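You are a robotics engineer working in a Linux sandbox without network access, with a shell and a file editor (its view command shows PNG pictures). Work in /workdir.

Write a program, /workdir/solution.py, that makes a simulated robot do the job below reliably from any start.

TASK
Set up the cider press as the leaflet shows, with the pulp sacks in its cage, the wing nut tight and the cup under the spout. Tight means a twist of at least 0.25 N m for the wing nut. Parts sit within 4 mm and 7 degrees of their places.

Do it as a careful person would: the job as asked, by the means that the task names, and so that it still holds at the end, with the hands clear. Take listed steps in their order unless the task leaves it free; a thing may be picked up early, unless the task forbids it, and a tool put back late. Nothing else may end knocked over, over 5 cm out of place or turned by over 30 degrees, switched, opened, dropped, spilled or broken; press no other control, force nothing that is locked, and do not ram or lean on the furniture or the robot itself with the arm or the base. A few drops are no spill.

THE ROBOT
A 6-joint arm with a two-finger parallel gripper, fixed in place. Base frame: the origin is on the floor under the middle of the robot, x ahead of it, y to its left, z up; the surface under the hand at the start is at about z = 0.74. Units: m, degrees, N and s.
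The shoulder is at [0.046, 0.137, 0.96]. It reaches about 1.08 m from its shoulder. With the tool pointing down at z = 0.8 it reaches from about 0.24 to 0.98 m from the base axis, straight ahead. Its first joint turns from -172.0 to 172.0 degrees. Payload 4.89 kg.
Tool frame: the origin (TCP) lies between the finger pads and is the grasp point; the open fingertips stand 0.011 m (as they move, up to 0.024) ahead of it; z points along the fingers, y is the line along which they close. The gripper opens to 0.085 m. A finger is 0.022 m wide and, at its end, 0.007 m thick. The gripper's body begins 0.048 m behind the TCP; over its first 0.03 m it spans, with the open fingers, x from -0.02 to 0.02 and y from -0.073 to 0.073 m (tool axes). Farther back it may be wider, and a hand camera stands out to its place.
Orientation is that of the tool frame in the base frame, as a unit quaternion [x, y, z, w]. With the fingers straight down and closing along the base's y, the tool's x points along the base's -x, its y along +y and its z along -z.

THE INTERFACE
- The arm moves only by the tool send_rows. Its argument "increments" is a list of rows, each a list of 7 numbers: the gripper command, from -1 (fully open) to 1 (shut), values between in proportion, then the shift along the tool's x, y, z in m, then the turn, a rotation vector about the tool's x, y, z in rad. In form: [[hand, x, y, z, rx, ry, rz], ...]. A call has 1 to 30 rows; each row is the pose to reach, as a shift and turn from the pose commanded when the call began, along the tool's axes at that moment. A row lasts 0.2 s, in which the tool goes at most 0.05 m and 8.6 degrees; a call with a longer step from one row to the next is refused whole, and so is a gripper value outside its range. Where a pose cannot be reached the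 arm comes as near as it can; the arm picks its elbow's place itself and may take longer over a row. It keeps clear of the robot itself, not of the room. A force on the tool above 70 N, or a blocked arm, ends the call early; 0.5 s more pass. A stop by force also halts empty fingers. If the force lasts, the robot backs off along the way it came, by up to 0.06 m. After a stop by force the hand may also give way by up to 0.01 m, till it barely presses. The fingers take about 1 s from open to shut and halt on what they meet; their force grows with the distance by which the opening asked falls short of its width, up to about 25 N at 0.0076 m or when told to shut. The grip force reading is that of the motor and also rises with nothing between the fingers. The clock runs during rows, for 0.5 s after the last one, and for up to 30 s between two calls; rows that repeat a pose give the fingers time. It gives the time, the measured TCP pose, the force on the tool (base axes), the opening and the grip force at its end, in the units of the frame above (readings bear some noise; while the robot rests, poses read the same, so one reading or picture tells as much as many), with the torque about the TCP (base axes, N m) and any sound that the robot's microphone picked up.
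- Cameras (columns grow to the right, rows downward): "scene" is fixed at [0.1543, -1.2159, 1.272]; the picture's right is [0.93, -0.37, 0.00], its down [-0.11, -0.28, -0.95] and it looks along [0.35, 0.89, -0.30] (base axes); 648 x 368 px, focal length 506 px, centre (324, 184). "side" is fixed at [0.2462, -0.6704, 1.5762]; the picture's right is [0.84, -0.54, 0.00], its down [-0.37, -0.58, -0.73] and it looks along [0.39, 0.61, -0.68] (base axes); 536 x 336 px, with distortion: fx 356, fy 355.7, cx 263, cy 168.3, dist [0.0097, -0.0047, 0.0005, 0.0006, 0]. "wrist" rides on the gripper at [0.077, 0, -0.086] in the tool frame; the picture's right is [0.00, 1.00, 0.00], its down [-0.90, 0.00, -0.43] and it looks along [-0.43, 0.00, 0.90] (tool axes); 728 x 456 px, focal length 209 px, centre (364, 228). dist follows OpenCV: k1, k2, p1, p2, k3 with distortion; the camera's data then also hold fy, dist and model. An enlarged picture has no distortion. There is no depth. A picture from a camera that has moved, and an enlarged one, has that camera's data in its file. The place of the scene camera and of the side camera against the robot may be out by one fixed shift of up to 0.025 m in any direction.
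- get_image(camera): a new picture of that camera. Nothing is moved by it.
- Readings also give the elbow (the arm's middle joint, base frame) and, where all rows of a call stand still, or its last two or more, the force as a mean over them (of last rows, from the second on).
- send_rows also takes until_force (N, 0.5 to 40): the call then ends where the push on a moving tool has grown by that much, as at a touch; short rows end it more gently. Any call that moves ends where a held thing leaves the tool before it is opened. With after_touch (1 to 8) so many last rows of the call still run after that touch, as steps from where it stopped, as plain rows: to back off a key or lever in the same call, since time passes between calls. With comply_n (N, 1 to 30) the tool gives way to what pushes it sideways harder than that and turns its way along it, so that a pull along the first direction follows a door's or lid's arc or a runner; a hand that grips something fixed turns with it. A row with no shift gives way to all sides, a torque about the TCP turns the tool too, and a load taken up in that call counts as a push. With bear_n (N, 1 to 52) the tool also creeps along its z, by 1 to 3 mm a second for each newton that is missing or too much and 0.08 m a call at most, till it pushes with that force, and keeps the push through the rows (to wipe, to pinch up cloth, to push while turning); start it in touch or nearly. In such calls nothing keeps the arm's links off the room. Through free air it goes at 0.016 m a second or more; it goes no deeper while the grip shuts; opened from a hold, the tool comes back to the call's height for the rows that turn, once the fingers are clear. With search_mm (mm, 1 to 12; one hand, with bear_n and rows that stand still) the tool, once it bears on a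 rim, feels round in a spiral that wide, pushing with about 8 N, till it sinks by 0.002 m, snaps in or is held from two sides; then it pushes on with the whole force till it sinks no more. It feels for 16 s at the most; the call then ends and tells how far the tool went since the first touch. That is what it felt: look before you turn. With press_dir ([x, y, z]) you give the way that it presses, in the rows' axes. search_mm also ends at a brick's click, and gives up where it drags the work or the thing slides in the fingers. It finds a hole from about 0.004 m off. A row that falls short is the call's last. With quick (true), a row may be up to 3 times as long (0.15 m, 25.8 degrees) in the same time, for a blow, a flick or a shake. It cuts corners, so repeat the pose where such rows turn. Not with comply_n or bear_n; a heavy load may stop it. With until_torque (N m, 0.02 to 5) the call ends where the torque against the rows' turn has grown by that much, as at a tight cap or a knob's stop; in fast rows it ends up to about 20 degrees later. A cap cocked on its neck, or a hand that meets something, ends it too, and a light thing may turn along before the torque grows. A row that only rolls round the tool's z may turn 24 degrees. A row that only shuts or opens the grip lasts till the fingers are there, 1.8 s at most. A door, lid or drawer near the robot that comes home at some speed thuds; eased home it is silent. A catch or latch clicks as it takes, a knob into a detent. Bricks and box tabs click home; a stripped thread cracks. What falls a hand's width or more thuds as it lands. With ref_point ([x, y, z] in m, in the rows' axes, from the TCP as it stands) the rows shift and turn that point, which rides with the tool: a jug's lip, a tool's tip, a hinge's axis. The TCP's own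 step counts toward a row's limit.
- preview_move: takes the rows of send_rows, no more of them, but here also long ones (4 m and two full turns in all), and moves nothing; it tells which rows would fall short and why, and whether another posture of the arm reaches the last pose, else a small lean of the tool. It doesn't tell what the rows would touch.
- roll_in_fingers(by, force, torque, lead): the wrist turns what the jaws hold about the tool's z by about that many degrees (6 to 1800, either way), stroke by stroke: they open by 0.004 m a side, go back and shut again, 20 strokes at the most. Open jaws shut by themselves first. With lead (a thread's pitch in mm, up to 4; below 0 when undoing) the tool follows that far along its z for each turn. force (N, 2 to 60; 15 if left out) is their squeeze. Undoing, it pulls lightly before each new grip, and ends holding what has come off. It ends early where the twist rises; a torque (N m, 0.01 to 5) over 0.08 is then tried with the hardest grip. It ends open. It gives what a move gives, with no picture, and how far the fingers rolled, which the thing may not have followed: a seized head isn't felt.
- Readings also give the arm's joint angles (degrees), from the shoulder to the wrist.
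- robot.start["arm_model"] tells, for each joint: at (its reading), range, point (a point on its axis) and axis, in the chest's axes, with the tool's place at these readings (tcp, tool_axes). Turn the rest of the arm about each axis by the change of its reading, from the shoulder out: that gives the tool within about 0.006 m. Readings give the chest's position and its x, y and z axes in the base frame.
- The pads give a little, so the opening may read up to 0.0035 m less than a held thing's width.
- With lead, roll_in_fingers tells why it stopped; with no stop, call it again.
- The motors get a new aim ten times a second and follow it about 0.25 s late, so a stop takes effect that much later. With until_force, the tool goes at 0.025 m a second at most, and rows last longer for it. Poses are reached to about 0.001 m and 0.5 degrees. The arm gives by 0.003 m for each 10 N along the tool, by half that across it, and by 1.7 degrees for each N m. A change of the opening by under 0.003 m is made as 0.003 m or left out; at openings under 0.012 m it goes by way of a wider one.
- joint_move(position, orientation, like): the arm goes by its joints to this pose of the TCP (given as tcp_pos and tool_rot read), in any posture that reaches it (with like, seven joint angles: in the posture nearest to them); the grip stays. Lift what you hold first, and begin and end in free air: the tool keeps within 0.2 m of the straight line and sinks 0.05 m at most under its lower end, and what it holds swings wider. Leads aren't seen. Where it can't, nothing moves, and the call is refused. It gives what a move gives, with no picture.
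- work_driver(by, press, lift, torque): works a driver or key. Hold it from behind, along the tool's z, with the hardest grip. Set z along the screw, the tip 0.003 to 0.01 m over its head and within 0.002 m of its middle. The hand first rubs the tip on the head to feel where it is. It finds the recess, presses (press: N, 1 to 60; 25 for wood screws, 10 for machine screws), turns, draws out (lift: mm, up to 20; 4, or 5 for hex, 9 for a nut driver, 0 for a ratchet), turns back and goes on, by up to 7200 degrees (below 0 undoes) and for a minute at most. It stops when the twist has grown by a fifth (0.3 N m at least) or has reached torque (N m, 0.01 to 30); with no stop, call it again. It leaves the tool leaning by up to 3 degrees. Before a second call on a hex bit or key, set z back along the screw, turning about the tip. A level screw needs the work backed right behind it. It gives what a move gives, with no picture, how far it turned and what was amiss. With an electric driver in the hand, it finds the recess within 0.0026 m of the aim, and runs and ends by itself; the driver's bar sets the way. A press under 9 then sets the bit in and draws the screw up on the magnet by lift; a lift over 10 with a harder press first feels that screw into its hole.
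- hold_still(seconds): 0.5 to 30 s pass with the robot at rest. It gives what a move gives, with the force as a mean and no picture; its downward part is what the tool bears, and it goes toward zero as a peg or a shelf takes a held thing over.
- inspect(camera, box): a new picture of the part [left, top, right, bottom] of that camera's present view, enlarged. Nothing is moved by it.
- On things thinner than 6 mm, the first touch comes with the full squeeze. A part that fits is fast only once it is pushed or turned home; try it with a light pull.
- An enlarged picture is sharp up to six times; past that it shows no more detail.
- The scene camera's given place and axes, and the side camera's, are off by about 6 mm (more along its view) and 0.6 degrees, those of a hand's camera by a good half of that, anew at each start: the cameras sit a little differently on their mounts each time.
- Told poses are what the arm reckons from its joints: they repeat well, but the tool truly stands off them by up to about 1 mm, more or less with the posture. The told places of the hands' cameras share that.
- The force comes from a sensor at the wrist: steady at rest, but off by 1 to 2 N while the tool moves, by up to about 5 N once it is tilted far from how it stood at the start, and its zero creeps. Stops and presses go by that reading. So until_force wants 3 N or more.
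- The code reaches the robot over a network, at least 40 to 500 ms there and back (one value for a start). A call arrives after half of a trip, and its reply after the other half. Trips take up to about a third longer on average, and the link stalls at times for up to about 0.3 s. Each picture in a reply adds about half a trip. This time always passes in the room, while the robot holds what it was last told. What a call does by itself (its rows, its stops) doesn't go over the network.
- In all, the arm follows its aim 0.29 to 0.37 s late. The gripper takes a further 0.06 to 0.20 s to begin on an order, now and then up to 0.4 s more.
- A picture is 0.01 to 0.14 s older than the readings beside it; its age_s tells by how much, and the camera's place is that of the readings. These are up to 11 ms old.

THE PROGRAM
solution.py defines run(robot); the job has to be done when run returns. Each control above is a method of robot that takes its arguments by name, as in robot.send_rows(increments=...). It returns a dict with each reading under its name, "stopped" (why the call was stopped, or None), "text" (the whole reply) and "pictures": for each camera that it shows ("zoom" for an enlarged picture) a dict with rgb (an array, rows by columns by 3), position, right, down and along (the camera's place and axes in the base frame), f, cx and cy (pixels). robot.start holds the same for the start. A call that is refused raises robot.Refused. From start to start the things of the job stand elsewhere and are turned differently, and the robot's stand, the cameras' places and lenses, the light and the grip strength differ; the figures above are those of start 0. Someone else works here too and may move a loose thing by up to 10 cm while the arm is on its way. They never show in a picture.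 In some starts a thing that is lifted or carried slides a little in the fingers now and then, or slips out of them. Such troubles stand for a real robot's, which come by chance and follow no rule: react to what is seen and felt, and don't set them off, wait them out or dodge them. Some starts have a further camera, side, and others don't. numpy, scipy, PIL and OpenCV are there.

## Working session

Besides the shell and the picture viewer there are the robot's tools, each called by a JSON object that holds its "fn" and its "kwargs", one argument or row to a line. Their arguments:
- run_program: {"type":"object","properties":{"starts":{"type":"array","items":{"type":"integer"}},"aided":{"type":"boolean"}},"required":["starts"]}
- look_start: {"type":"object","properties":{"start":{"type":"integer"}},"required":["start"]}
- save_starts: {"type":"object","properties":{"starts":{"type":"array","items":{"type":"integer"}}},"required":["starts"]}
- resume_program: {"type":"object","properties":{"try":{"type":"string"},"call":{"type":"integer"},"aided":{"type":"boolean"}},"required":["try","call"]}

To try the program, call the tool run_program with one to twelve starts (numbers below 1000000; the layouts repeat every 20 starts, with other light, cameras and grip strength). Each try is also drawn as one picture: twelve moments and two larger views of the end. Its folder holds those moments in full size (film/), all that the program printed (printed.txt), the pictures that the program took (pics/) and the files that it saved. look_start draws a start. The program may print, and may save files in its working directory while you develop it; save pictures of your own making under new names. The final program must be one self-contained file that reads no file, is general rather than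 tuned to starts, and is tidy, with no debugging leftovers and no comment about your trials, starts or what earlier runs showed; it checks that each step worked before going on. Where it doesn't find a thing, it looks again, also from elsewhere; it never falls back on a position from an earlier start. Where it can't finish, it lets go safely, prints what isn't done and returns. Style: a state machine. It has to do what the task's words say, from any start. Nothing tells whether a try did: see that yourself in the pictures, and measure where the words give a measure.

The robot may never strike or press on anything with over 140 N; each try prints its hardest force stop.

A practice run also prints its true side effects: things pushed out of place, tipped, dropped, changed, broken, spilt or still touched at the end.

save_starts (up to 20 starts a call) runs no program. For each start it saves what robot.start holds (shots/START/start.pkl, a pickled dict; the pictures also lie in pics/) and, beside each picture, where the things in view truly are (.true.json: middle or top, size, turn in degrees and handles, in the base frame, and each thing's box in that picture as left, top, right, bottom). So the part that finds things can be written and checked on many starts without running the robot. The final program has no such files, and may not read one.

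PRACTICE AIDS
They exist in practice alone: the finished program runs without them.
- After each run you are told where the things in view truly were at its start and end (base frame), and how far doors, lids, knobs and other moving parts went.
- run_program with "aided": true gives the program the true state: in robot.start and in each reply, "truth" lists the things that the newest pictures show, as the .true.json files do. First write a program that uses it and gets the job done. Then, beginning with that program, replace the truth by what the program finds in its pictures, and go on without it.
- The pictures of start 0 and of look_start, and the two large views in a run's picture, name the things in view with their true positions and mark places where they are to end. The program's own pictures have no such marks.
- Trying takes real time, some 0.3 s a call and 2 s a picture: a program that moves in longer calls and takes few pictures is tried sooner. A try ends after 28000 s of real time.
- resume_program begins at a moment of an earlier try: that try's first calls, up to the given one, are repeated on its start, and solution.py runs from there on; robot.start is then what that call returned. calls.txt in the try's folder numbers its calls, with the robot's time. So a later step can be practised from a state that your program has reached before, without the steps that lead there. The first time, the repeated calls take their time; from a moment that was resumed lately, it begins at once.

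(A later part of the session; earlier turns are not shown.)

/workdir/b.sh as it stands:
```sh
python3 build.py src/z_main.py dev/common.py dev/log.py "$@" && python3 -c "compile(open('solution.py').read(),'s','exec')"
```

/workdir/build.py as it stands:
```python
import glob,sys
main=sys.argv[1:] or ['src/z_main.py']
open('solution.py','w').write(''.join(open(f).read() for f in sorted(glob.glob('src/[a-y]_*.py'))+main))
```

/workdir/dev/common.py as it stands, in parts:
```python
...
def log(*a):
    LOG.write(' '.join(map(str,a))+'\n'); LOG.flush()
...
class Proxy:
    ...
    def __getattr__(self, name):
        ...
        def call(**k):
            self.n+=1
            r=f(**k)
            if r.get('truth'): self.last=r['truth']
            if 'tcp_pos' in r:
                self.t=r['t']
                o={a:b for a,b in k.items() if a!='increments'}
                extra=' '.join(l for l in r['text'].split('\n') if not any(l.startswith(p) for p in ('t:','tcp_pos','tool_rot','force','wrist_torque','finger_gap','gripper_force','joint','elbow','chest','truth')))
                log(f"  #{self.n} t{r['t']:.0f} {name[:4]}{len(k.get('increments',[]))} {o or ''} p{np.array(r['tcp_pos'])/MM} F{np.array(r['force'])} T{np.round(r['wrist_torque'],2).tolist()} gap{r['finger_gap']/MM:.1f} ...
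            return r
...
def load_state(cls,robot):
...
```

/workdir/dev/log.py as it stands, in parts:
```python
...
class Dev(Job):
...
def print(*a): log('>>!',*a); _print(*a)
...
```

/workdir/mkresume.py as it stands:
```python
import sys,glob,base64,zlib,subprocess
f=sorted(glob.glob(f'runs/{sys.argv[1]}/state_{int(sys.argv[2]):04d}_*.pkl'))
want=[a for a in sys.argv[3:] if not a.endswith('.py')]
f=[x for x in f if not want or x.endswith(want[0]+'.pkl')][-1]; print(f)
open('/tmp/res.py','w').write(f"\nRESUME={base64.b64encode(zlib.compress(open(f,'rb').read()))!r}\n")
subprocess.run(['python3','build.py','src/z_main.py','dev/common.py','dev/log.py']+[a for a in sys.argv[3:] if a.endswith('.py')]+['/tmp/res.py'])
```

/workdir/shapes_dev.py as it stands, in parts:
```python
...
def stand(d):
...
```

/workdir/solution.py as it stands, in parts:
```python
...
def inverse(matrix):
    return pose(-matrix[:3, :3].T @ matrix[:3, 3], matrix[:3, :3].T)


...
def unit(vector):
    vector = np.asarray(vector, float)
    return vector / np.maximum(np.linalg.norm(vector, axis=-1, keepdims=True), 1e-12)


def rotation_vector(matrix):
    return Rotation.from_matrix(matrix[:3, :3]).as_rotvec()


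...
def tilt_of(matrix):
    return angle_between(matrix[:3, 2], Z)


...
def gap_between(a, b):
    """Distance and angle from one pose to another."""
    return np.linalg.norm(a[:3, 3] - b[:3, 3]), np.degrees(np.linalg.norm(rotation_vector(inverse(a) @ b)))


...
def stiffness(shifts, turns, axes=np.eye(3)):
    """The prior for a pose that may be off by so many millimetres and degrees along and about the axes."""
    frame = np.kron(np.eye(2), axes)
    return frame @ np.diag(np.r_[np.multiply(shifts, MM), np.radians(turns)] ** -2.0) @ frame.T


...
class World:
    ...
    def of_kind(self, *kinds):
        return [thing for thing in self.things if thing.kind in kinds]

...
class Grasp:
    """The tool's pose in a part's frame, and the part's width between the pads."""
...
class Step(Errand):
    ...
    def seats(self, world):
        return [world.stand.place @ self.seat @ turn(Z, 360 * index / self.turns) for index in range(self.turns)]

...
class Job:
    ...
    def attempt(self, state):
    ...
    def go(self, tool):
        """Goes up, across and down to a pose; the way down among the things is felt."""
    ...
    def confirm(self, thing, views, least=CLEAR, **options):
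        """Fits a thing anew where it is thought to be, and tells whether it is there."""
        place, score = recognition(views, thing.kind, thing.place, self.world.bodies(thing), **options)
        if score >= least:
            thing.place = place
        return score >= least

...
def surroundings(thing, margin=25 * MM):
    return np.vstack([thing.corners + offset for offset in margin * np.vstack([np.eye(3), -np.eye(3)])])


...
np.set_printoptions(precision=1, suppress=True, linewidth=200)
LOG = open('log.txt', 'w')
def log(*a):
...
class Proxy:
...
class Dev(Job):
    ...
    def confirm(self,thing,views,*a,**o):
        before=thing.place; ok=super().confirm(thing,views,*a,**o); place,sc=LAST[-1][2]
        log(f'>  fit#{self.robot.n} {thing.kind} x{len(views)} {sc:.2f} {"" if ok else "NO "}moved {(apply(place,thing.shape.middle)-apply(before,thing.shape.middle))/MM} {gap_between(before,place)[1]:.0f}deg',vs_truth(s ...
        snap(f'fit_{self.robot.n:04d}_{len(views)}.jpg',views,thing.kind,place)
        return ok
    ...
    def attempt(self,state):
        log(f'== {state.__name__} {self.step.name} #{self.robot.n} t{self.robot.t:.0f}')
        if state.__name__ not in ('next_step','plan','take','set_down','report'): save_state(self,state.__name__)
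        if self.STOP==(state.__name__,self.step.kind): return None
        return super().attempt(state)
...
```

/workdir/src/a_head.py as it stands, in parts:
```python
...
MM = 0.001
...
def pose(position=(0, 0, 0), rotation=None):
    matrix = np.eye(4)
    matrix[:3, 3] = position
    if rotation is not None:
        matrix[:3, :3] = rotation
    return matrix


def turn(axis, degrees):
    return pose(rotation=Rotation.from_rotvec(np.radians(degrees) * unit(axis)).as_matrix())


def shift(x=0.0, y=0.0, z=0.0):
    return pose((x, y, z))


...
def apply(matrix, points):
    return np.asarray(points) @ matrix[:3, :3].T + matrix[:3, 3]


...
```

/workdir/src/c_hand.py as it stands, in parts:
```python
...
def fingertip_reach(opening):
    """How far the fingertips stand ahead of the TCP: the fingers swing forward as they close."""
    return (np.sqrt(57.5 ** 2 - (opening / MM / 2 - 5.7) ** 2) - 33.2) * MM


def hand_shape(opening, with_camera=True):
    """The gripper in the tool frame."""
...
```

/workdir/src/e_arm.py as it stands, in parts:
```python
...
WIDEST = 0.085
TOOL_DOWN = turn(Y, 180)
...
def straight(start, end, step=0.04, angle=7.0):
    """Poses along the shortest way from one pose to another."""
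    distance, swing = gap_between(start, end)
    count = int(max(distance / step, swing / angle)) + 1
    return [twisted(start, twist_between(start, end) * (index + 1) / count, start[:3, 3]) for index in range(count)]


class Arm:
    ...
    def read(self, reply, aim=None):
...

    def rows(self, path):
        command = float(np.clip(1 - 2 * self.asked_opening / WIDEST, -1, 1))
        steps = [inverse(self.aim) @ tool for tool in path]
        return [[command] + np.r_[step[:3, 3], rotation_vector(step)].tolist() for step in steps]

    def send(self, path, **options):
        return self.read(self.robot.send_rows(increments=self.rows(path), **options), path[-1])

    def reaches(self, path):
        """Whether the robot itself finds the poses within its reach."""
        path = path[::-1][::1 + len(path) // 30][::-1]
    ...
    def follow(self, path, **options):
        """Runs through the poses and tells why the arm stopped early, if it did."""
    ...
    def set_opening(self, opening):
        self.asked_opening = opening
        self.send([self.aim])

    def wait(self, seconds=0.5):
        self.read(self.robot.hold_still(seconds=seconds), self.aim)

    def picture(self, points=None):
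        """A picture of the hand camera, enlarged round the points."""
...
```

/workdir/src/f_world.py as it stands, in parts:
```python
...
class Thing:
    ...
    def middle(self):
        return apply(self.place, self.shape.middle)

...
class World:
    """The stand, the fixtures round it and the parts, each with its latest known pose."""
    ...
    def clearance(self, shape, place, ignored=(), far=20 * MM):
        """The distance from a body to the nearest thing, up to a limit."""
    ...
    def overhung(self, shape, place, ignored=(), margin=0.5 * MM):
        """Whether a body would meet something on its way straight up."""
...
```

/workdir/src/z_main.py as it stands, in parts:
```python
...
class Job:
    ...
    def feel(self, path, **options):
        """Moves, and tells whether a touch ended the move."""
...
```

```bash
cd /workdir && cat lib.py | head -20; cat > t11.py <<'E'
from lib import *
W=World(pose((0.68,0.05,0.74))); S=W.stand.place
for k,z,yaw in (('disc',90,0),('sleeve',114,0),('low half',90,0),('high half',90,180)): W.things.append(Thing(k,S@shift(z=z*MM)@turn(Z,yaw)))
for y in (-86.8,86.8): W.things.append(Thing('pin',S@shift(0,y*MM,.112)))
w=43.8*MM
def G(y,lean,flip,floor=53):
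    rise=6*np.cos(np.radians(lean))+11*abs(np.sin(np.radians(lean)))
    return shift(37.6*MM,y*MM,(floor+rise)*MM)@turn(Z,flip)@turn(Y,lean)@TOOL_DOWN@shift(z=6*MM-fingertip_reach(w))
for flip in (90,-90):
  for lean in (0,20,30,40,50,60,70):
    out=[]
    for spare in (4,6,14,30):
        for y in np.arange(0,40,1.):
            g=G(y,lean if flip==90 else -lean,flip); goal=S@shift(.001,0,.098)
            low=apply(goal@g,hand_shape(w).corners)[:,2].min(); tool=shift(z=.74+.192-low)@goal@g
            if min(W.clearance(hand_shape(w+s*MM),tool) for s in (0,spare/2,spare))>1.5*MM and not W.overhung(hand_shape(w+spare*MM),tool,margin=1.5*MM): break
        out.append(int(y))
    print(flip,lean,out,'dir',np.round(tool[:3,2],2),'camera up' if tool[2,0]>0 else 'camera down')
E
timeout 500 python3 t11.py
```

```text
import glob as _g
exec(compile(''.join(open(f).read() for f in sorted(_g.glob('/workdir/src/[a-y]_*.py'))),'lib_all','exec'))
90 0 [27, 27, 27, 27] dir [ 0.  0. -1.] camera down
90 20 [20, 20, 20, 19] dir [-0.   -0.34 -0.94] camera up
90 30 [15, 17, 19, 18] dir [-0.   -0.5  -0.87] camera up
90 40 [14, 17, 19, 17] dir [-0.   -0.64 -0.77] camera up
90 50 [13, 16, 18, 15] dir [-0.   -0.77 -0.64] camera up
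90 60 [13, 15, 17, 15] dir [-0.   -0.87 -0.5 ] camera up
90 70 [11, 13, 15, 14] dir [-0.   -0.94 -0.34] camera up
-90 0 [27, 27, 27, 27] dir [ 0. -0. -1.] camera down
-90 20 [20, 20, 20, 19] dir [ 0.   -0.34 -0.94] camera down
-90 30 [15, 17, 19, 18] dir [ 0.   -0.5  -0.87] camera down
-90 40 [14, 17, 19, 17] dir [ 0.   -0.64 -0.77] camera down
-90 50 [13, 16, 18, 15] dir [ 0.   -0.77 -0.64] camera down
-90 60 [12, 15, 17, 13] dir [ 0.   -0.87 -0.5 ] camera down
-90 70 [8, 9, 11, 11] dir [ 0.   -0.94 -0.34] camera down
```

```bash
cd /workdir && python3 - <<'E'
s=open('dev/common.py').read()
s=s.replace("""            if r.get('truth'): self.last=r['truth']
""","""            if r.get('truth'): self.last=r['truth']
            if name=='preview_move' and 'every row is in reach' not in r['text']: log(f">  preview#{self.n} of {len(k['increments'])}:",r['text'][:400].replace('\\n',' | '))
""")
open('dev/common.py','w').write(s)
E
cat > dev/stop1.py <<'E'
_att=Dev.attempt
def _one(self,state):
    _att(self,state); return None
Dev.attempt=_one
E
python3 mkresume.py 017_start40 160 carry dev/stop1.py
```

```text
runs/017_start40/state_0160_carry.pkl
```

{"fn": "resume_program", "kwargs": {
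  "try": "017_start40",
  "call": 160,
  "aided": true
}}

```text
start 40: the program ran to its end; ended at 292 s after 1 calls; force stops 0; side effects: cp cage high is still touched; picture: runs/018_start40/film.png
truly, at the start (base frame, m): cider press stand middle [0.661, 0.045, 0.863], turned -91.0 degrees; drain disc middle [0.755, -0.161, 0.764], turned -90.0 degrees; spindle sleeve middle [0.707, 0.276, 0.794], turned 112.0 degrees; low eyed cage half middle [0.754, 0.404, 0.802], turned -87.0 degrees; high eyed cage half middle [0.637, 0.398, 0.802], turned -87.0 degrees; cage pin middle [0.794, 0.224, 0.798], turned -87.0 degrees; apple pulp sack middle [0.448, 0.427, 0.78], turned 3.0 degrees; half moon plank middle [0.614, -0.162, 0.767], turned -90.0 degrees; pressing block middle [0.534, -0.162, 0.765], turned 0.0 degrees; cage pin middle [0.744, 0.222, 0.798], turned -87.0 degrees; apple pulp sack middle [0.435, 0.212, 0.763], turned -65.0 degrees; half moon plank middle [0.613, -0.328, 0.767], turned -90.0 degrees; pressing block middle [0.486, -0.294, 0.76], turned -36.0 degrees; thrust plate middle [0.772, -0.427, 0.759], turned -54.0 degrees; cider cup middle [0.633, 0.236, 0.776], turned 19.0 degrees; wing nut middle [0.68, -0.38, 0.768], turned 91.0 degrees
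truly, at the end (base frame, m): cider press stand middle [0.661, 0.045, 0.863], turned -91.0 degrees; drain disc middle [0.692, 0.045, 0.842], turned -62.0 degrees; spindle sleeve middle [0.692, 0.045, 0.896], turned 71.0 degrees; low eyed cage half middle [0.726, 0.044, 0.88], turned -91.0 degrees; high eyed cage half middle [0.635, 0.398, 0.842], turned -88.0 degrees; cage pin middle [0.794, 0.224, 0.798], turned -87.0 degrees; apple pulp sack middle [0.448, 0.427, 0.78], turned 3.0 degrees; half moon plank middle [0.614, -0.162, 0.767], turned -90.0 degrees; pressing block middle [0.534, -0.162, 0.765], turned 0.0 degrees; cage pin middle [0.744, 0.222, 0.798], turned -87.0 degrees; apple pulp sack middle [0.435, 0.212, 0.763], turned -65.0 degrees; half moon plank middle [0.613, -0.328, 0.767], turned -90.0 degrees; pressing block middle [0.486, -0.294, 0.76], turned -36.0 degrees; thrust plate middle [0.772, -0.427, 0.759], turned -54.0 degrees; cider cup middle [0.633, 0.236, 0.776], turned 19.0 degrees; wing nut middle [0.68, -0.38, 0.768], turned 91.0 degrees
high-eyed cage half: there is no free way
```

```bash
cd /workdir && cat runs/018_start40/log.txt | cut -c1-600; cat src/a_head.py | sed -n '1,87p'
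```

```text
== carry high-eyed cage half #160 t0
>  preview#161 of 17: would fall short: row 15, 16, 17 (row 15: joint 6 at its end (1 is at the shoulder); short by 0.011 m and 103.0 degrees; another posture of the arm reaches the last pose)
>>! high-eyed cage half: there is no free way
"""Sets up the cider press in the leaflet's order.

Every part has a small solid model. The hand camera finds the parts by matching the models' edges, a planner
chooses a grasp that is free and within reach both where the part lies and where it belongs, and a state machine
takes each part through find, grasp, carry, set down and check.
"""
import functools
import itertools

import cv2
import numpy as np
from numpy.lib.stride_tricks import sliding_window_view
from scipy.linalg import block_diag
from scipy.ndimage import maximum_filter
from scipy.spatial import ConvexHull
from scipy.spatial.transform import Rotation

MM = 0.001
X, Y, Z = np.eye(3)


# ---------------------------------------------------------------------------------------------------------------
# Poses: 4 x 4 matrices, in metres
# ---------------------------------------------------------------------------------------------------------------

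def pose(position=(0, 0, 0), rotation=None):
    matrix = np.eye(4)
    matrix[:3, 3] = position
    if rotation is not None:
        matrix[:3, :3] = rotation
    return matrix


def turn(axis, degrees):
    return pose(rotation=Rotation.from_rotvec(np.radians(degrees) * unit(axis)).as_matrix())


def shift(x=0.0, y=0.0, z=0.0):
    return pose((x, y, z))


def inverse(matrix):
    return pose(-matrix[:3, :3].T @ matrix[:3, 3], matrix[:3, :3].T)


def apply(matrix, points):
    return np.asarray(points) @ matrix[:3, :3].T + matrix[:3, 3]


def unit(vector):
    vector = np.asarray(vector, float)
    return vector / np.maximum(np.linalg.norm(vector, axis=-1, keepdims=True), 1e-12)


def rotation_vector(matrix):
    return Rotation.from_matrix(matrix[:3, :3]).as_rotvec()


def twisted(matrix, twist, about):
    """The pose shifted by twist[:3] and turned by twist[3:] about a point, all in the outer frame."""
    rotation = Rotation.from_rotvec(twist[3:]).as_matrix()
    return pose(about + twist[:3] - rotation @ about, rotation) @ matrix


def twist_between(a, b):
    return np.r_[b[:3, 3] - a[:3, 3], rotation_vector(b @ inverse(a))]


def angle_between(a, b):
    return np.degrees(np.arccos(np.clip(unit(a) @ unit(b), -1, 1)))


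def tilt_of(matrix):
    return angle_between(matrix[:3, 2], Z)


def yaw_of(matrix):
    return np.degrees(np.arctan2(matrix[1, 0] - matrix[0, 1], matrix[0, 0] + matrix[1, 1]))


def wrapped(degrees, period=360):
    return (degrees + period / 2) % period - period / 2


def gap_between(a, b):
    """Distance and angle from one pose to another."""
    return np.linalg.norm(a[:3, 3] - b[:3, 3]), np.degrees(np.linalg.norm(rotation_vector(inverse(a) @ b)))
```

```bash
cd /workdir && python3 - <<'E'
s=open('src/e_arm.py').read()
old=s[s.index("    def rows(self, path):"):s.index("    def send(self, path")]
new='''    def rows(self, path):
        """The poses as rows, with turns that run on past half a circle instead of starting again from the other side."""
        command, rows, last = float(np.clip(1 - 2 * self.asked_opening / WIDEST, -1, 1)), [], np.zeros(3)
        for step in inverse(self.aim) @ np.array(path):
            short = rotation_vector(step)
            last = min(short, short - 2 * np.pi * unit(short), key=lambda way: np.linalg.norm(way - last))
            rows.append([command] + np.r_[step[:3, 3], last].tolist())
        return rows

'''
s=s.replace(old,new)
open('src/e_arm.py','w').write(s)
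E
cat > dev/sackdrop.py <<'E'
def G(y,lean,floor,side):
    w=43.8*MM
    rise=6*np.cos(np.radians(lean))+11*abs(np.sin(np.radians(lean)))
    return Grasp(shift(37.6*MM,side*y*MM,(floor+rise)*MM)@turn(Z,90*side)@turn(Y,lean)@TOOL_DOWN@shift(z=6*MM-fingertip_reach(w)),w)
class Exp(Dev):
    def next_step(self):
        if sum(t.step is not None for t in self.world.things)<1: return super().next_step()
        arm=self.arm; W=self.world
        sack=self.part=min(W.of_kind('sack'),key=lambda t:tilt_of(t.place)); self.step=self.steps[7]
        spot=self.steps[7].seats(W)[0]
        def truth():
            arm.picture(surroundings(sack,.08))
            return min([x for x in self.robot.last if 'sack' in x['name']],key=lambda x:np.linalg.norm(x['centre']-sack.middle))
        # bring it onto the disc with the usual planner
        class E0(Errand):
            def goals(s,p,g): return [spot@shift(.002)]
        self.errand=E0(); st=self.locate
        while st.__name__!='next_step': st=self.attempt(st)
        side=SIDE
        for y,lean,floor,spare,pre,dx in TRIALS:
          try:
            g=G(y,lean,floor,side); take=g
            self.grasp=g; arm.asked_opening=.0505
            for k in range(3):
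                tool=sack.place@g.tool
                if gap_between(arm.aim,shift(z=.07)@tool)[0]<.05 and gap_between(arm.aim,tool)[1]<40: self.follow([shift(z=.07)@tool])
                elif not self.go(shift(z=.07)@tool): log('TRIAL nogo'); return None
                x=truth()
                if x['tilt']>20: log('TRIAL fell'); return None
                P=shift(*(np.array(x['centre'])-apply(turn(Z,x['yaw']+90),sack.shape.middle)))@turn(Z,x['yaw']+90)
                d=gap_between(P,sack.place); sack.place=P
                if d[0]<.004 and d[1]<4: break
            self.confirm(sack,[arm.picture(surroundings(sack))],prior=stiffness((1,1,.3),(.3,.3,1)),reaches=(3,1.5))
            tool=sack.place@g.tool
            self.follow([shift(z=.025)@tool]); self.follow(straight(arm.aim,tool,.004),until_force=8); arm.set_opening(0)
            self.load=sack,g
            h=(92-98+100+0)*MM  # cage top + 2 above the seat
            c=sack.shape.middle
            goal=spot@shift(dx*MM)@shift(*c)@turn(X,-pre*side)@shift(*-c)
            low=apply(goal@g.tool,hand_shape(g.width).corners)[:,2].min()
            goal=shift(z=W.table+.192-low)@goal
            self.follow([shift(z=.03)@arm.aim,goal@g.tool]); arm.wait()
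            a=truth()
            arm.set_opening(g.width+spare*MM); self.load=None
            self.follow([shift(z=.03)@arm.aim])
            sack.place=spot
            b=truth()
            d=spot[:3,:3].T@(np.array(b['centre'])-a['centre'])/MM
            e=spot[:3,:3].T@(np.array(b['centre'])-apply(spot,c))/MM
            log('TRIAL',y,lean,floor,spare,pre,dx,'-> out,topinch,z',round(d[0]),round(d[1]*side),round(d[2]),'yaw',int(b['yaw']-a['yaw'])*side,'tilt',b['tilt'],'abs',round(e[0]),round(e[1]*side))
          except Trouble as e:
            log('TRIAL trouble',e,y,lean,floor); self.load=None; arm.set_opening(.052); self.follow([shift(z=.08)@arm.aim])
        return None
SIDE=-1
TRIALS=[(y,l,f,s,p,2) for y,l,f in ((23,20,53),(20,20,53),(18,30,53),(18,30,48)) for s,p in ((6,0),(6,8),(30,0),(30,5),(30,10))]*3
def run(robot):
    job=Exp(Proxy(robot))
    try: job.run()
    except Exception:
        log(traceback.format_exc()); print(traceback.format_exc()[-300:])
E
sh b.sh dev/sackdrop.py; timeout 100 python3 - <<'E'
exec(open('/workdir/solution.py').read().replace("open('log.txt', 'w')","open('/tmp/l.txt','w')"))
for side in (1,-1):
    g=G(20,20,53,side); print(side,g.tool[:3,3]/MM,g.tool[:3,2].round(2),g.tool[:3,0].round(2))
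E
```

```text
1 [37.6 25.5 77.4] [-0.  -0.3 -0.9] [-0.  -0.9  0.3]
-1 [ 37.6 -25.5  77.4] [-0.   0.3 -0.9] [-0.   0.9  0.3]
```

{"fn": "run_program", "kwargs": {
  "starts": [41,43],
  "aided": true
}}

```text
start 41: the program ran to its end; ended at 166 s after 82 calls; force stops 0; side effects: none; picture: runs/019_start41/film.png
truly, at the start (base frame, m): cider press stand middle [0.75, 0.145, 0.863], turned -90.0 degrees; drain disc middle [0.855, -0.06, 0.764], turned -90.0 degrees; spindle sleeve middle [0.749, 0.381, 0.794], turned 107.0 degrees; low eyed cage half middle [0.869, 0.49, 0.802], turned -90.0 degrees; high eyed cage half middle [0.73, 0.549, 0.802], turned 64.0 degrees; cage pin middle [0.9, 0.308, 0.798], turned -90.0 degrees; apple pulp sack middle [0.567, 0.45, 0.775], turned 75.0 degrees; half moon plank middle [0.714, -0.062, 0.767], turned -90.0 degrees; pressing block middle [0.634, -0.062, 0.765], turned 0.0 degrees; cage pin middle [0.85, 0.308, 0.798], turned -90.0 degrees; apple pulp sack middle [0.647, 0.373, 0.787], turned -90.0 degrees; half moon plank middle [0.69, -0.283, 0.767], turned 103.0 degrees; pressing block middle [0.557, -0.279, 0.753], turned 137.0 degrees; thrust plate middle [0.886, -0.282, 0.763], turned 180.0 degrees; cider cup middle [0.733, 0.293, 0.776], turned -47.0 degrees; wing nut middle [0.79, -0.23, 0.768], turned -90.0 degrees
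truly, at the end (base frame, m): cider press stand middle [0.75, 0.145, 0.863], turned -90.0 degrees; drain disc middle [0.782, 0.144, 0.842], turned -89.0 degrees; spindle sleeve middle [0.749, 0.381, 0.794], turned 107.0 degrees; low eyed cage half middle [0.869, 0.49, 0.802], turned -90.0 degrees; high eyed cage half middle [0.73, 0.549, 0.802], turned 64.0 degrees; cage pin middle [0.9, 0.308, 0.798], turned -90.0 degrees; apple pulp sack middle [0.567, 0.45, 0.775], turned 75.0 degrees; half moon plank middle [0.714, -0.062, 0.767], turned -90.0 degrees; pressing block middle [0.634, -0.062, 0.765], turned 0.0 degrees; cage pin middle [0.85, 0.308, 0.798], turned -90.0 degrees; apple pulp sack middle [0.647, 0.373, 0.787], turned -90.0 degrees; half moon plank middle [0.69, -0.283, 0.767], turned 103.0 degrees; pressing block middle [0.557, -0.279, 0.753], turned 137.0 degrees; thrust plate middle [0.886, -0.282, 0.763], turned 180.0 degrees; cider cup middle [0.733, 0.293, 0.776], turned -47.0 degrees; wing nut middle [0.79, -0.23, 0.768], turned -90.0 degrees
'truth':job.robot.truth}))
    ~~~~~~~~~~~~~~~~~~~~~~~~~~~~~~~~~~~~~~~~~~~~~~~~~~~~~~~~~^^^^^^^^^^^^^^^^^^^^^^^^^^^^^^^^^^^^^^^^^^^^^^^^^^^^^^^^^^^^^^^^^^^^^^^^^^^^^^^^^^^^^^^^^^^^^^^^^^^^^^^^^^^^^^^^^^^^^^^^^^^^^^^^^^^^^^^^^^^^^^^^
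AttributeError: Can't get local object 'Exp.next_step.<locals>.E0'

start 43: the program ran to its end; ended at 198 s after 101 calls; force stops 0; side effects: none; picture: runs/019_start43/film.png
truly, at the start (base frame, m): cider press stand middle [0.6, 0.145, 0.863], turned -90.0 degrees; drain disc middle [0.705, -0.06, 0.764], turned -90.0 degrees; spindle sleeve middle [0.677, 0.451, 0.794], turned 23.0 degrees; low eyed cage half middle [0.763, 0.541, 0.8], turned 178.0 degrees; high eyed cage half middle [0.602, 0.49, 0.802], turned -90.0 degrees; cage pin middle [0.75, 0.308, 0.798], turned -90.0 degrees; apple pulp sack middle [0.47, 0.554, 0.787], turned 57.0 degrees; half moon plank middle [0.564, -0.062, 0.767], turned -90.0 degrees; pressing block middle [0.484, -0.062, 0.765], turned 0.0 degrees; cage pin middle [0.7, 0.308, 0.798], turned -90.0 degrees; apple pulp sack middle [0.477, 0.321, 0.787], turned -80.0 degrees; half moon plank middle [0.552, -0.27, 0.767], turned 69.0 degrees; pressing block middle [0.424, -0.134, 0.753], turned 18.0 degrees; thrust plate middle [0.73, -0.23, 0.763], turned -90.0 degrees; cider cup middle [0.575, 0.31, 0.776], turned -90.0 degrees; wing nut middle [0.638, -0.274, 0.768], turned -85.0 degrees
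truly, at the end (base frame, m): cider press stand middle [0.6, 0.145, 0.863], turned -90.0 degrees; drain disc middle [0.631, 0.144, 0.842], turned -61.0 degrees; spindle sleeve middle [0.677, 0.451, 0.794], turned 23.0 degrees; low eyed cage half middle [0.763, 0.541, 0.8], turned 178.0 degrees; high eyed cage half middle [0.602, 0.49, 0.802], turned -90.0 degrees; cage pin middle [0.75, 0.308, 0.798], turned -90.0 degrees; apple pulp sack middle [0.47, 0.554, 0.787], turned 57.0 degrees; half moon plank middle [0.564, -0.062, 0.767], turned -90.0 degrees; pressing block middle [0.484, -0.062, 0.765], turned 0.0 degrees; cage pin middle [0.7, 0.308, 0.798], turned -90.0 degrees; apple pulp sack middle [0.477, 0.321, 0.787], turned -80.0 degrees; half moon plank middle [0.552, -0.27, 0.767], turned 69.0 degrees; pressing block middle [0.424, -0.134, 0.753], turned 18.0 degrees; thrust plate middle [0.73, -0.23, 0.763], turned -90.0 degrees; cider cup middle [0.575, 0.31, 0.776], turned -90.0 degrees; wing nut middle [0.638, -0.274, 0.768], turned -85.0 degrees
drain disc: the part has slipped out of the fingers
'truth':job.robot.truth}))
    ~~~~~~~~~~~~~~~~~~~~~~~~~~~~~~~~~~~~~~~~~~~~~~~~~~~~~~~~~^^^^^^^^^^^^^^^^^^^^^^^^^^^^^^^^^^^^^^^^^^^^^^^^^^^^^^^^^^^^^^^^^^^^^^^^^^^^^^^^^^^^^^^^^^^^^^^^^^^^^^^^^^^^^^^^^^^^^^^^^^^^^^^^^^^^^^^^^^^^^^^^
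AttributeError: Can't get local object 'Exp.next_step.<locals>.E0'
```

```bash
cd /workdir && sed -n '/== take drain/,$p' runs/019_start43/log.txt | cut -c1-260 | head -44
```

```text
== take drain disc #49 t109
>  grasp lean 40/40 at [-11.4   0.   34.7] Step
  #51 t116 send8  p[693.2 -59.6 890.6] F[ 2.9 -0.3  0.9] T[-0.03, 0.36, 0.07] gap41.6 g0  
  #52 t119 send2 {'until_force': 6} p[694.  -60.1 824.1] F[ 2.5 -0.2  1.3] T[-0.01, 0.34, 0.06] gap41.6 g0  
>  fit#53 disc x1 0.42 moved [2.7 0.3 0.3] 1deg | truth d[ 2.6 -0.1 -1.1] yaw 1 tilt 1/0
>  fit#53 disc x3 0.59 moved [-0.1 -0.   1.9] 1deg | truth d[-0.2 -0.5  0.4] yaw 1 tilt 0/0
  #54 t120 send1  p[693.6 -60.9 809.1] F[ 2.4 -0.2  1.4] T[-0.03, 0.36, 0.07] gap41.6 g0  
  #55 t123 send8 {'until_force': 5} p[693.4 -61.2 786.9] F[ 2.6 -0.6  1.2] T[0.0, 0.37, 0.09] gap41.6 g0  
  #56 t124 send1  p[693.3 -61.2 787. ] F[ 2.8 -0.5  1.3] T[0.03, 0.38, 0.08] gap28.1 g42  mean force: [2.63, -0.37, 1.53]
  #57 t126 send9 {'until_force': 12} p[693.1 -60.8 817.6] F[ 2.5 -0.4  0.7] T[-0.03, 0.31, 0.06] gap0.0 g23 stopped in row 7: the held thing left the tool; the commanded pose is now the measured one stopped in row 7: the held thing left the tool; the commanded
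>>! drain disc: the part has slipped out of the fingers
== recover drain disc #57 t126
  #58 t128 send1  p[693.1 -60.9 817.5] F[ 2.4 -0.4  0.6] T[-0.02, 0.3, 0.09] gap7.9 g0  mean force: [2.76, -0.33, 0.78]
  #59 t133 send2 {'until_force': 15} p[693.5 -61.  900.9] F[ 2.4 -0.7  0.6] T[0.02, 0.27, 0.09] gap7.9 g0  
== recheck_stand drain disc #59 t133
  #61 t135 send8  p[ 622.2   22.  1097. ] F[2.4 0.  0.5] T[-0.04, 0.28, 0.18] gap85.1 g0  
  #64 t140 send16  p[ 622.4  269.2 1096.7] F[-0.6 -0.5 -1. ] T[-0.04, -0.04, 0.01] gap85.1 g0  
== next_step drain disc #65 t140
== locate drain disc #65 t140
  #67 t143 send8  p[740.5   6.  966.4] F[-1.   0.1 -0.8] T[-0.09, -0.09, 0.04] gap85.1 g0  
  #70 t147 send11  p[ 741.  -127.1  966.4] F[ 1.9 -0.1  0.8] T[-0.03, 0.25, 0.14] gap85.1 g0  
>  fit#71 disc x2 0.59 moved [  0.8   0.  -29.9] 1deg | truth d[0.3 0.6 0.8] yaw 1 tilt 1/0
== plan drain disc #71 t147
== take drain disc #71 t147
>  grasp lean 39/40 at [-11.4   0.   34.7] Step
  #73 t152 send8  p[694.4 -60.9 891.2] F[ 3.  -0.8  1.1] T[0.05, 0.39, 0.13] gap41.9 g0  
  #74 t155 send2 {'until_force': 6} p[694.5 -60.5 826.7] F[2.6 0.1 1.5] T[-0.05, 0.4, 0.02] gap41.9 g0  
>  fit#75 disc x1 0.54 moved [-0.5 -0.5 -0.2] 1deg | truth d[-0.2  0.1  0.7] yaw 1 tilt 0/0
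>  fit#75 disc x3 0.62 moved [-0.2 -0.2 -0.4] 1deg | truth d[0.1 0.4 0.4] yaw 1 tilt 0/0
  #76 t157 send1  p[693.5 -60.4 811.4] F[2.5 0.1 1.1] T[-0.06, 0.34, 0.04] gap41.9 g0  
  #77 t159 send9 {'until_force': 5} p[693.9 -60.7 787.5] F[ 2.5 -0.5  1.3] T[0.03, 0.37, 0.1] gap41.9 g0  
  #78 t161 send1  p[693.9 -60.6 787.6] F[ 2.4 -0.2  1.9] T[0.01, 0.4, 0.09] gap28.1 g41  mean force: [2.62, -0.4, 1.62]
  #79 t164 send8 {'until_force': 12} p[694.1 -60.5 826.9] F[ 2.7 -0.4  0. ] T[0.0, 0.31, 0.08] gap28.1 g42  
>  hold#80 0.32/0.32 shift [-0.3 -0.3 -0.1] turn [ 0.3  0.3 -0.4] gap 28.1 | truth d[ 0.6 -0.5  0.6] yaw 1 tilt 0/0
== carry drain disc #80 t164
  #82 t166 send3  p[693.5 -60.4 909.7] F[ 2.6 -0.7  0. ] T[0.0, 0.34, 0.12] gap28.1 g42  
  #83 t168 send7  p[ 621.4  140.1 1091.3] F[ 3.2 -0.5  0.3] T[-0.03, 0.39, 0.25] gap28.1 g42  
  #84 t169 send2  p[ 621.7  139.8 1041.3] F[ 3.1 -0.3  1.1] T[-0.09, 0.47, 0.23] gap28.1 g42  
  #85 t170 send1 {'until_force': 6} p[ 622.   139.4 1032.7] F[ 3.2 -0.3  1.1] T[-0.09, 0.46, 0.23] gap28.1 g42  
>  hold#86 0.42/0.43 shift [-0.1  0.   0. ] turn [ 0.  -0.1 -0. ] gap 28.1 | truth d[-0.  0.  1.] yaw 1 tilt 0/0
>  stand 0.83 [ 0.4 -0.1  0. ] [0.1 0.  0.1]
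== set_down drain disc #87 t170
  #88 t172 send1 {'until_force': 6} p[ 621.9  139.3 1032.5] F[ 3.7 -0.1  1.3] T[-0.11, 0.52, 0.24] gap28.1 g41  
  #89 t173 send1 {'until_force': 8} p[ 621.9  139.3 1032.3] F[ 3.4 -0.2  1. ] T[-0.11, 0.46, 0.25] gap28.1 g41  
```

```bash
cd /workdir && python3 - <<'E'
s=open('dev/sackdrop.py').read()
s=s.replace("""        class E0(Errand):
            def goals(s,p,g): return [spot@shift(.002)]
        self.errand=E0(); st""","""        self.errand=E0(); self.errand.spot=spot; st""")
s="class E0(Errand):\n    def goals(s,p,g): return [s.spot@shift(.002)]\n"+s
s=s.replace("while st.__name__!='next_step': st=self.attempt(st)","while st.__name__!='next_step': st=self.attempt(st)\n        if sack.middle[2]<.85: return self.next_step")
open('dev/sackdrop.py','w').write(s)
E
sh b.sh dev/sackdrop.py
```

```text
(no output)
```

{"fn": "run_program", "kwargs": {
  "starts": [41,43],
  "aided": true
}}

```text
start 41: the program ran to its end; ended at 1069 s after 945 calls; force stops 0; side effects: none; picture: runs/020_start41/film.png
truly, at the start (base frame, m): cider press stand middle [0.75, 0.145, 0.863], turned -90.0 degrees; drain disc middle [0.855, -0.06, 0.764], turned -90.0 degrees; spindle sleeve middle [0.749, 0.381, 0.794], turned 107.0 degrees; low eyed cage half middle [0.869, 0.49, 0.802], turned -90.0 degrees; high eyed cage half middle [0.73, 0.549, 0.802], turned 64.0 degrees; cage pin middle [0.9, 0.308, 0.798], turned -90.0 degrees; apple pulp sack middle [0.567, 0.45, 0.775], turned 75.0 degrees; half moon plank middle [0.714, -0.062, 0.767], turned -90.0 degrees; pressing block middle [0.634, -0.062, 0.765], turned 0.0 degrees; cage pin middle [0.85, 0.308, 0.798], turned -90.0 degrees; apple pulp sack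 middle [0.647, 0.373, 0.787], turned -90.0 degrees; half moon plank middle [0.69, -0.283, 0.767], turned 103.0 degrees; pressing block middle [0.557, -0.279, 0.753], turned 137.0 degrees; thrust plate middle [0.886, -0.282, 0.763], turned 180.0 degrees; cider cup middle [0.733, 0.293, 0.776], turned -47.0 degrees; wing nut middle [0.79, -0.23, 0.768], turned -90.0 degrees
truly, at the end (base frame, m): cider press stand middle [0.75, 0.145, 0.863], turned -90.0 degrees; drain disc middle [0.781, 0.145, 0.842], turned -140.0 degrees; spindle sleeve middle [0.749, 0.381, 0.794], turned 107.0 degrees; low eyed cage half middle [0.869, 0.49, 0.802], turned -90.0 degrees; high eyed cage half middle [0.73, 0.549, 0.802], turned 64.0 degrees; cage pin middle [0.9, 0.308, 0.798], turned -90.0 degrees; apple pulp sack middle [0.74, 0.145, 0.873], turned 92.0 degrees; half moon plank middle [0.714, -0.062, 0.767], turned -90.0 degrees; pressing block middle [0.634, -0.062, 0.765], turned 0.0 degrees; cage pin middle [0.85, 0.308, 0.798], turned -90.0 degrees; apple pulp sack middle [0.647, 0.373, 0.787], turned -90.0 degrees; half moon plank middle [0.69, -0.283, 0.767], turned 103.0 degrees; pressing block middle [0.557, -0.279, 0.753], turned 137.0 degrees; thrust plate middle [0.886, -0.282, 0.763], turned 180.0 degrees; cider cup middle [0.733, 0.293, 0.776], turned -47.0 degrees; wing nut middle [0.79, -0.23, 0.768], turned -90.0 degrees

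start 43: the program ran to its end; ended at 1090 s after 936 calls; force stops 0; side effects: none; picture: runs/020_start43/film.png
truly, at the start (base frame, m): cider press stand middle [0.6, 0.145, 0.863], turned -90.0 degrees; drain disc middle [0.705, -0.06, 0.764], turned -90.0 degrees; spindle sleeve middle [0.677, 0.451, 0.794], turned 23.0 degrees; low eyed cage half middle [0.763, 0.541, 0.8], turned 178.0 degrees; high eyed cage half middle [0.602, 0.49, 0.802], turned -90.0 degrees; cage pin middle [0.75, 0.308, 0.798], turned -90.0 degrees; apple pulp sack middle [0.47, 0.554, 0.787], turned 57.0 degrees; half moon plank middle [0.564, -0.062, 0.767], turned -90.0 degrees; pressing block middle [0.484, -0.062, 0.765], turned 0.0 degrees; cage pin middle [0.7, 0.308, 0.798], turned -90.0 degrees; apple pulp sack middle [0.477, 0.321, 0.787], turned -80.0 degrees; half moon plank middle [0.552, -0.27, 0.767], turned 69.0 degrees; pressing block middle [0.424, -0.134, 0.753], turned 18.0 degrees; thrust plate middle [0.73, -0.23, 0.763], turned -90.0 degrees; cider cup middle [0.575, 0.31, 0.776], turned -90.0 degrees; wing nut middle [0.638, -0.274, 0.768], turned -85.0 degrees
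truly, at the end (base frame, m): cider press stand middle [0.6, 0.145, 0.863], turned -90.0 degrees; drain disc middle [0.631, 0.146, 0.842], turned -149.0 degrees; spindle sleeve middle [0.677, 0.451, 0.794], turned 23.0 degrees; low eyed cage half middle [0.763, 0.541, 0.8], turned 178.0 degrees; high eyed cage half middle [0.602, 0.49, 0.802], turned -90.0 degrees; cage pin middle [0.75, 0.308, 0.798], turned -90.0 degrees; apple pulp sack middle [0.591, 0.147, 0.873], turned 94.0 degrees; half moon plank middle [0.564, -0.062, 0.767], turned -90.0 degrees; pressing block middle [0.484, -0.062, 0.765], turned 0.0 degrees; cage pin middle [0.7, 0.308, 0.798], turned -90.0 degrees; apple pulp sack middle [0.477, 0.321, 0.787], turned -80.0 degrees; half moon plank middle [0.552, -0.27, 0.767], turned 69.0 degrees; pressing block middle [0.424, -0.134, 0.753], turned 18.0 degrees; thrust plate middle [0.73, -0.23, 0.763], turned -90.0 degrees; cider cup middle [0.575, 0.31, 0.776], turned -90.0 degrees; wing nut middle [0.638, -0.274, 0.768], turned -85.0 degrees
```

```bash
cd /workdir; cat > ana2.py <<'E'
import sys,collections
R=collections.defaultdict(list)
for r in sys.argv[1:]:
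    for l in open(f'runs/{r}/log.txt'):
        if l.startswith('TRIAL'):
            w=l.split()
            if '->' not in w: print(r,l.strip()); continue
            i=w.index('->'); R[' '.join(w[1:i])].append(f"({w[i+2]},{w[i+3]},{w[i+6]}°)"+('' if w[i+8] in('0','1') else 'T'+w[i+8]))
for k,v in R.items(): print(k,' '.join(v))
E
python3 ana2.py 020_start41 020_start43
```

```text
020_start43 TRIAL trouble the part has slipped out of the fingers 18 30 48
020_start43 TRIAL trouble the part has slipped out of the fingers 23 20 53
020_start43 TRIAL trouble the part has slipped out of the fingers 18 30 53
020_start43 TRIAL trouble the part has slipped out of the fingers 18 30 48
23 20 53 6 0 2 (-4,24,10°) (-2,13,1°) (0,16,17°) (-4,17,0°) (-6,25,7°) (-2,11,-1°)
23 20 53 6 8 2 (1,17,0°) (-1,3,-2°) (3,2,-1°) (-1,17,9°) (2,16,6°) (0,9,1°)
23 20 53 30 0 2 (3,20,7°) (-2,16,8°) (-5,21,4°) (-6,22,8°) (-2,29,14°) (-6,22,6°)
23 20 53 30 5 2 (-7,27,17°) (-1,25,21°) (-6,20,16°) (-1,18,5°) (-4,20,8°) (-2,21,16°)
23 20 53 30 10 2 (-1,19,1°) (-1,4,-3°) (5,12,2°) (1,5,-5°) (3,13,5°)
20 20 53 6 0 2 (-2,13,4°) (-5,14,6°) (-6,21,10°) (-4,20,13°) (-3,18,18°) (2,16,5°)
20 20 53 6 8 2 (0,7,0°) (4,9,-3°) (4,10,-5°) (2,7,-1°) (-1,14,6°) (4,13,7°)
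20 20 53 30 0 2 (-3,19,10°) (-5,15,3°) (-1,21,8°) (-1,14,2°) (-1,10,-1°) (-3,14,1°)
20 20 53 30 5 2 (-2,9,3°) (2,19,15°) (2,17,1°) (6,19,26°) (-3,27,26°) (1,20,12°)
20 20 53 30 10 2 (3,3,-9°) (2,5,-9°) (1,14,7°) (-1,4,-3°) (2,6,-7°) (-2,4,-3°)
18 30 53 6 0 2 (-5,12,1°) (-4,19,4°) (-2,20,8°) (2,13,4°) (-6,21,8°) (-1,10,1°)
18 30 53 6 8 2 (2,10,-3°) (1,4,-2°) (0,7,-4°) (1,6,-5°) (-1,4,-3°) (0,10,1°)
18 30 53 30 0 2 (0,19,8°) (2,13,9°) (-2,19,7°) (-3,13,2°) (-3,16,5°)
18 30 53 30 5 2 (1,8,2°) (-3,9,4°) (-2,23,11°) (-1,12,1°) (-2,16,13°) (1,5,-1°)
18 30 53 30 10 2 (2,3,-1°) (1,2,-4°) (3,4,-5°) (3,5,-1°) (1,3,-3°) (5,10,6°)
18 30 48 6 0 2 (-4,28,7°) (-4,33,24°) (-4,26,13°) (-5,24,9°) (-5,24,18°)
18 30 48 6 8 2 (0,3,0°) (-1,5,1°) (-1,3,-2°) (-4,5,-2°) (-1,6,0°)
18 30 48 30 0 2 (-5,26,11°) (-5,23,8°) (-3,21,9°) (-1,20,15°) (-6,25,14°) (-1,25,9°)
18 30 48 30 5 2 (-8,22,20°) (-3,22,17°) (-5,18,13°) (-4,23,25°) (-5,15,8°) (0,8,1°)
18 30 48 30 10 2 (2,2,-2°) (-1,2,-2°) (0,1,-2°) (1,2,-2°) (-2,3,-1°) (0,2,-3°)
```

```bash
cd /workdir
ls runs/020_start41/state_* | tail -4; cat > dev/sackdrag.py <<'E'
class E0(Errand):
    def goals(s,p,g): return [s.spot@shift(.002)]
class Exp(Dev):
    def next_step(self):
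        arm=self.arm; W=self.world; sack=self.part; spot=self.steps[7].seats(W)[0]; R=spot[:3,:3]
        def truth():
            arm.picture(surroundings(sack,.08))
            x=min([x for x in self.robot.last if 'sack' in x['name']],key=lambda x:np.linalg.norm(x['centre']-sack.middle))
            sack.place=shift(*(np.array(x['centre'])-apply(turn(Z,x['yaw']+90),sack.shape.middle)))@turn(Z,x['yaw']+90)
            return x
        arm.asked_opening=0
        first=True
        for px,py,dx,dy,N in TRIALS:
          try:
            grip=shift(px*MM,py*MM,.070+fingertip_reach(0))@turn(Z,180)@TOOL_DOWN
            if first: self.go(shift(z=.02)@sack.place@grip); first=False
            a=truth(); tool=sack.place@grip
            self.follow([shift(z=.006)@tool])
            self.feel(straight(arm.aim,shift(z=-.006)@tool,1.2*MM),until_force=3)
            arm.send([arm.aim]*8,bear_n=N); F0=arm.force.copy()
            arm.send(straight(arm.aim,shift(*R@(dx,dy,0)*MM)@arm.aim,.7*MM),bear_n=N)
            arm.wait(); F1=arm.force.copy(); m=truth()
            self.follow([shift(z=.004)@arm.aim,shift(z=.02)@arm.aim])
            b=truth()
            log('TRIAL',px,py,dx,dy,N,'->',(R.T@(np.array(b['centre'])-a['centre'])/MM).round(),'yaw',b['yaw']-a['yaw'],'tilt held',m['tilt'],'F',R.T@F0,R.T@F1,'abs',(R.T@(np.array(b['centre'])-apply(spot,sack.shape.middle))/MM).round())
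            if b['tilt']>20: return None
          except Trouble as e:
            log('TRIAL trouble',e); self.follow([shift(z=.03)@arm.aim])
        return None
TRIALS=[(38,0,0,6,5),(38,0,0,-6,5),(30,0,8,0,5),(50,0,-6,0,5),(30,0,8,0,10),(50,0,-6,0,10),(30,0,8,0,3),(50,0,-6,0,3),(30,0,8,0,8),(42,0,-6,0,8),(40,20,-4,0,8),(40,-20,-4,0,8),(38,0,0,6,10),(38,0,0,-6,10)]
def run(robot):
    job,state=load_state(Exp,Proxy(robot))
    try: job.run(state)
    except Exception:
        log(traceback.format_exc()); print(traceback.format_exc()[-300:])
E
```

```text
runs/020_start41/state_0059_carry.pkl
runs/020_start41/state_0072_check.pkl
runs/020_start41/state_0080_locate.pkl
runs/020_start41/state_0096_carry.pkl
```

```bash
cd /workdir && python3 mkresume.py 020_start41 96 carry dev/sackdrag.py
```

```text
runs/020_start41/state_0096_carry.pkl
```

{"fn": "resume_program", "kwargs": {
  "try": "020_start41",
  "call": 96,
  "aided": true
}}

```text
start 41: the program ran to its end; ended at 376 s after 140 calls; force stops 0; side effects: none; picture: runs/021_start41/film.png
truly, at the start (base frame, m): cider press stand middle [0.75, 0.145, 0.863], turned -90.0 degrees; drain disc middle [0.855, -0.06, 0.764], turned -90.0 degrees; spindle sleeve middle [0.749, 0.381, 0.794], turned 107.0 degrees; low eyed cage half middle [0.869, 0.49, 0.802], turned -90.0 degrees; high eyed cage half middle [0.73, 0.549, 0.802], turned 64.0 degrees; cage pin middle [0.9, 0.308, 0.798], turned -90.0 degrees; apple pulp sack middle [0.567, 0.45, 0.775], turned 75.0 degrees; half moon plank middle [0.714, -0.062, 0.767], turned -90.0 degrees; pressing block middle [0.634, -0.062, 0.765], turned 0.0 degrees; cage pin middle [0.85, 0.308, 0.798], turned -90.0 degrees; apple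 pulp sack middle [0.647, 0.373, 0.787], turned -90.0 degrees; half moon plank middle [0.69, -0.283, 0.767], turned 103.0 degrees; pressing block middle [0.557, -0.279, 0.753], turned 137.0 degrees; thrust plate middle [0.886, -0.282, 0.763], turned 180.0 degrees; cider cup middle [0.733, 0.293, 0.776], turned -47.0 degrees; wing nut middle [0.79, -0.23, 0.768], turned -90.0 degrees
truly, at the end (base frame, m): cider press stand middle [0.75, 0.145, 0.863], turned -90.0 degrees; drain disc middle [0.783, 0.146, 0.842], turned -89.0 degrees; spindle sleeve middle [0.749, 0.381, 0.794], turned 107.0 degrees; low eyed cage half middle [0.869, 0.49, 0.802], turned -90.0 degrees; high eyed cage half middle [0.73, 0.549, 0.802], turned 64.0 degrees; cage pin middle [0.9, 0.308, 0.798], turned -90.0 degrees; apple pulp sack middle [0.742, 0.146, 0.873], turned 90.0 degrees; half moon plank middle [0.714, -0.062, 0.767], turned -90.0 degrees; pressing block middle [0.634, -0.062, 0.765], turned 0.0 degrees; cage pin middle [0.85, 0.308, 0.798], turned -90.0 degrees; apple pulp sack middle [0.647, 0.373, 0.787], turned -90.0 degrees; half moon plank middle [0.69, -0.283, 0.767], turned 103.0 degrees; pressing block middle [0.557, -0.279, 0.753], turned 137.0 degrees; thrust plate middle [0.886, -0.282, 0.763], turned 180.0 degrees; cider cup middle [0.733, 0.293, 0.776], turned -47.0 degrees; wing nut middle [0.79, -0.23, 0.768], turned -90.0 degrees
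```

```bash
cd /workdir && grep TRIAL runs/021_start41/log.txt | cut -c1-200
```

```text
TRIAL 38 0 0 6 5 -> [1. 2. 0.] yaw 2.0 tilt held 0 F [ 1.1 -0.7  4.5] [ 1.4 -3.8  5. ] abs [ 3.  1. -0.]
TRIAL 38 0 0 -6 5 -> [ 0. -3. -0.] yaw -1.0 tilt held 0 F [ 1.6 -0.2  4.9] [0.4 4.  6.3] abs [ 3. -2. -0.]
TRIAL 30 0 8 0 5 -> [1. 0. 0.] yaw 0.0 tilt held 3 F [ 0.8 -0.   7. ] [-3.6  0.1  6.1] abs [ 4. -2. -0.]
TRIAL 50 0 -6 0 5 -> [-2. -0. -0.] yaw 0.0 tilt held 1 F [ 0.9 -0.3  5.9] [ 3.7 -0.5  5.2] abs [ 2. -2. -0.]
TRIAL 30 0 8 0 10 -> [2. 0. 0.] yaw 0.0 tilt held 2 F [ 2.  -0.5 10.1] [-5.6  0.3 10.6] abs [ 4. -2. -0.]
TRIAL 50 0 -6 0 10 -> [-2. -0. -0.] yaw 0.0 tilt held 2 F [ 2.5 -0.1 10.4] [ 6.2 -0.6 11.1] abs [ 2. -2. -0.]
TRIAL 30 0 8 0 3 -> [0. 0. 0.] yaw 0.0 tilt held 0 F [ 0.4 -0.7  3.7] [-1.3 -0.3  2.8] abs [ 2. -2. -0.]
TRIAL 50 0 -6 0 3 -> [0. 0. 0.] yaw 0.0 tilt held 0 F [-0.3  0.2  1.9] [ 1.8 -0.2  3.4] abs [ 2. -2. -0.]
TRIAL 30 0 8 0 8 -> [2. 0. 0.] yaw 0.0 tilt held 2 F [ 1.8 -0.2  8.5] [-5.7  0.1  8.8] abs [ 4. -2. -0.]
TRIAL 42 0 -6 0 8 -> [-2. -0. -0.] yaw -1.0 tilt held 2 F [ 0.9 -0.   7.1] [ 4.1 -1.7  9.5] abs [ 2. -2. -0.]
TRIAL 40 20 -4 0 8 -> [0. 0. 0.] yaw 0.0 tilt held 2 F [ 0.8 -0.8  8.4] [ 4.9 -0.6 10. ] abs [ 2. -2. -0.]
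TRIAL 40 -20 -4 0 8 -> [0. 0. 0.] yaw 0.0 tilt held 2 F [ 0.8 -0.2  7.2] [ 4.2 -1.3  8.9] abs [ 2. -2. -0.]
TRIAL 38 0 0 6 10 -> [-0.  4.  0.] yaw 0.0 tilt held 0 F [ 1.7 -0.5  9.7] [ 0.8 -5.8 10.8] abs [ 2.  2. -0.]
TRIAL 38 0 0 -6 10 -> [-1. -4. -0.] yaw 0.0 tilt held 0 F [ 1.7 -0.3  9.1] [ 1.5  5.8 11. ] abs [ 1. -2. -0.]
```

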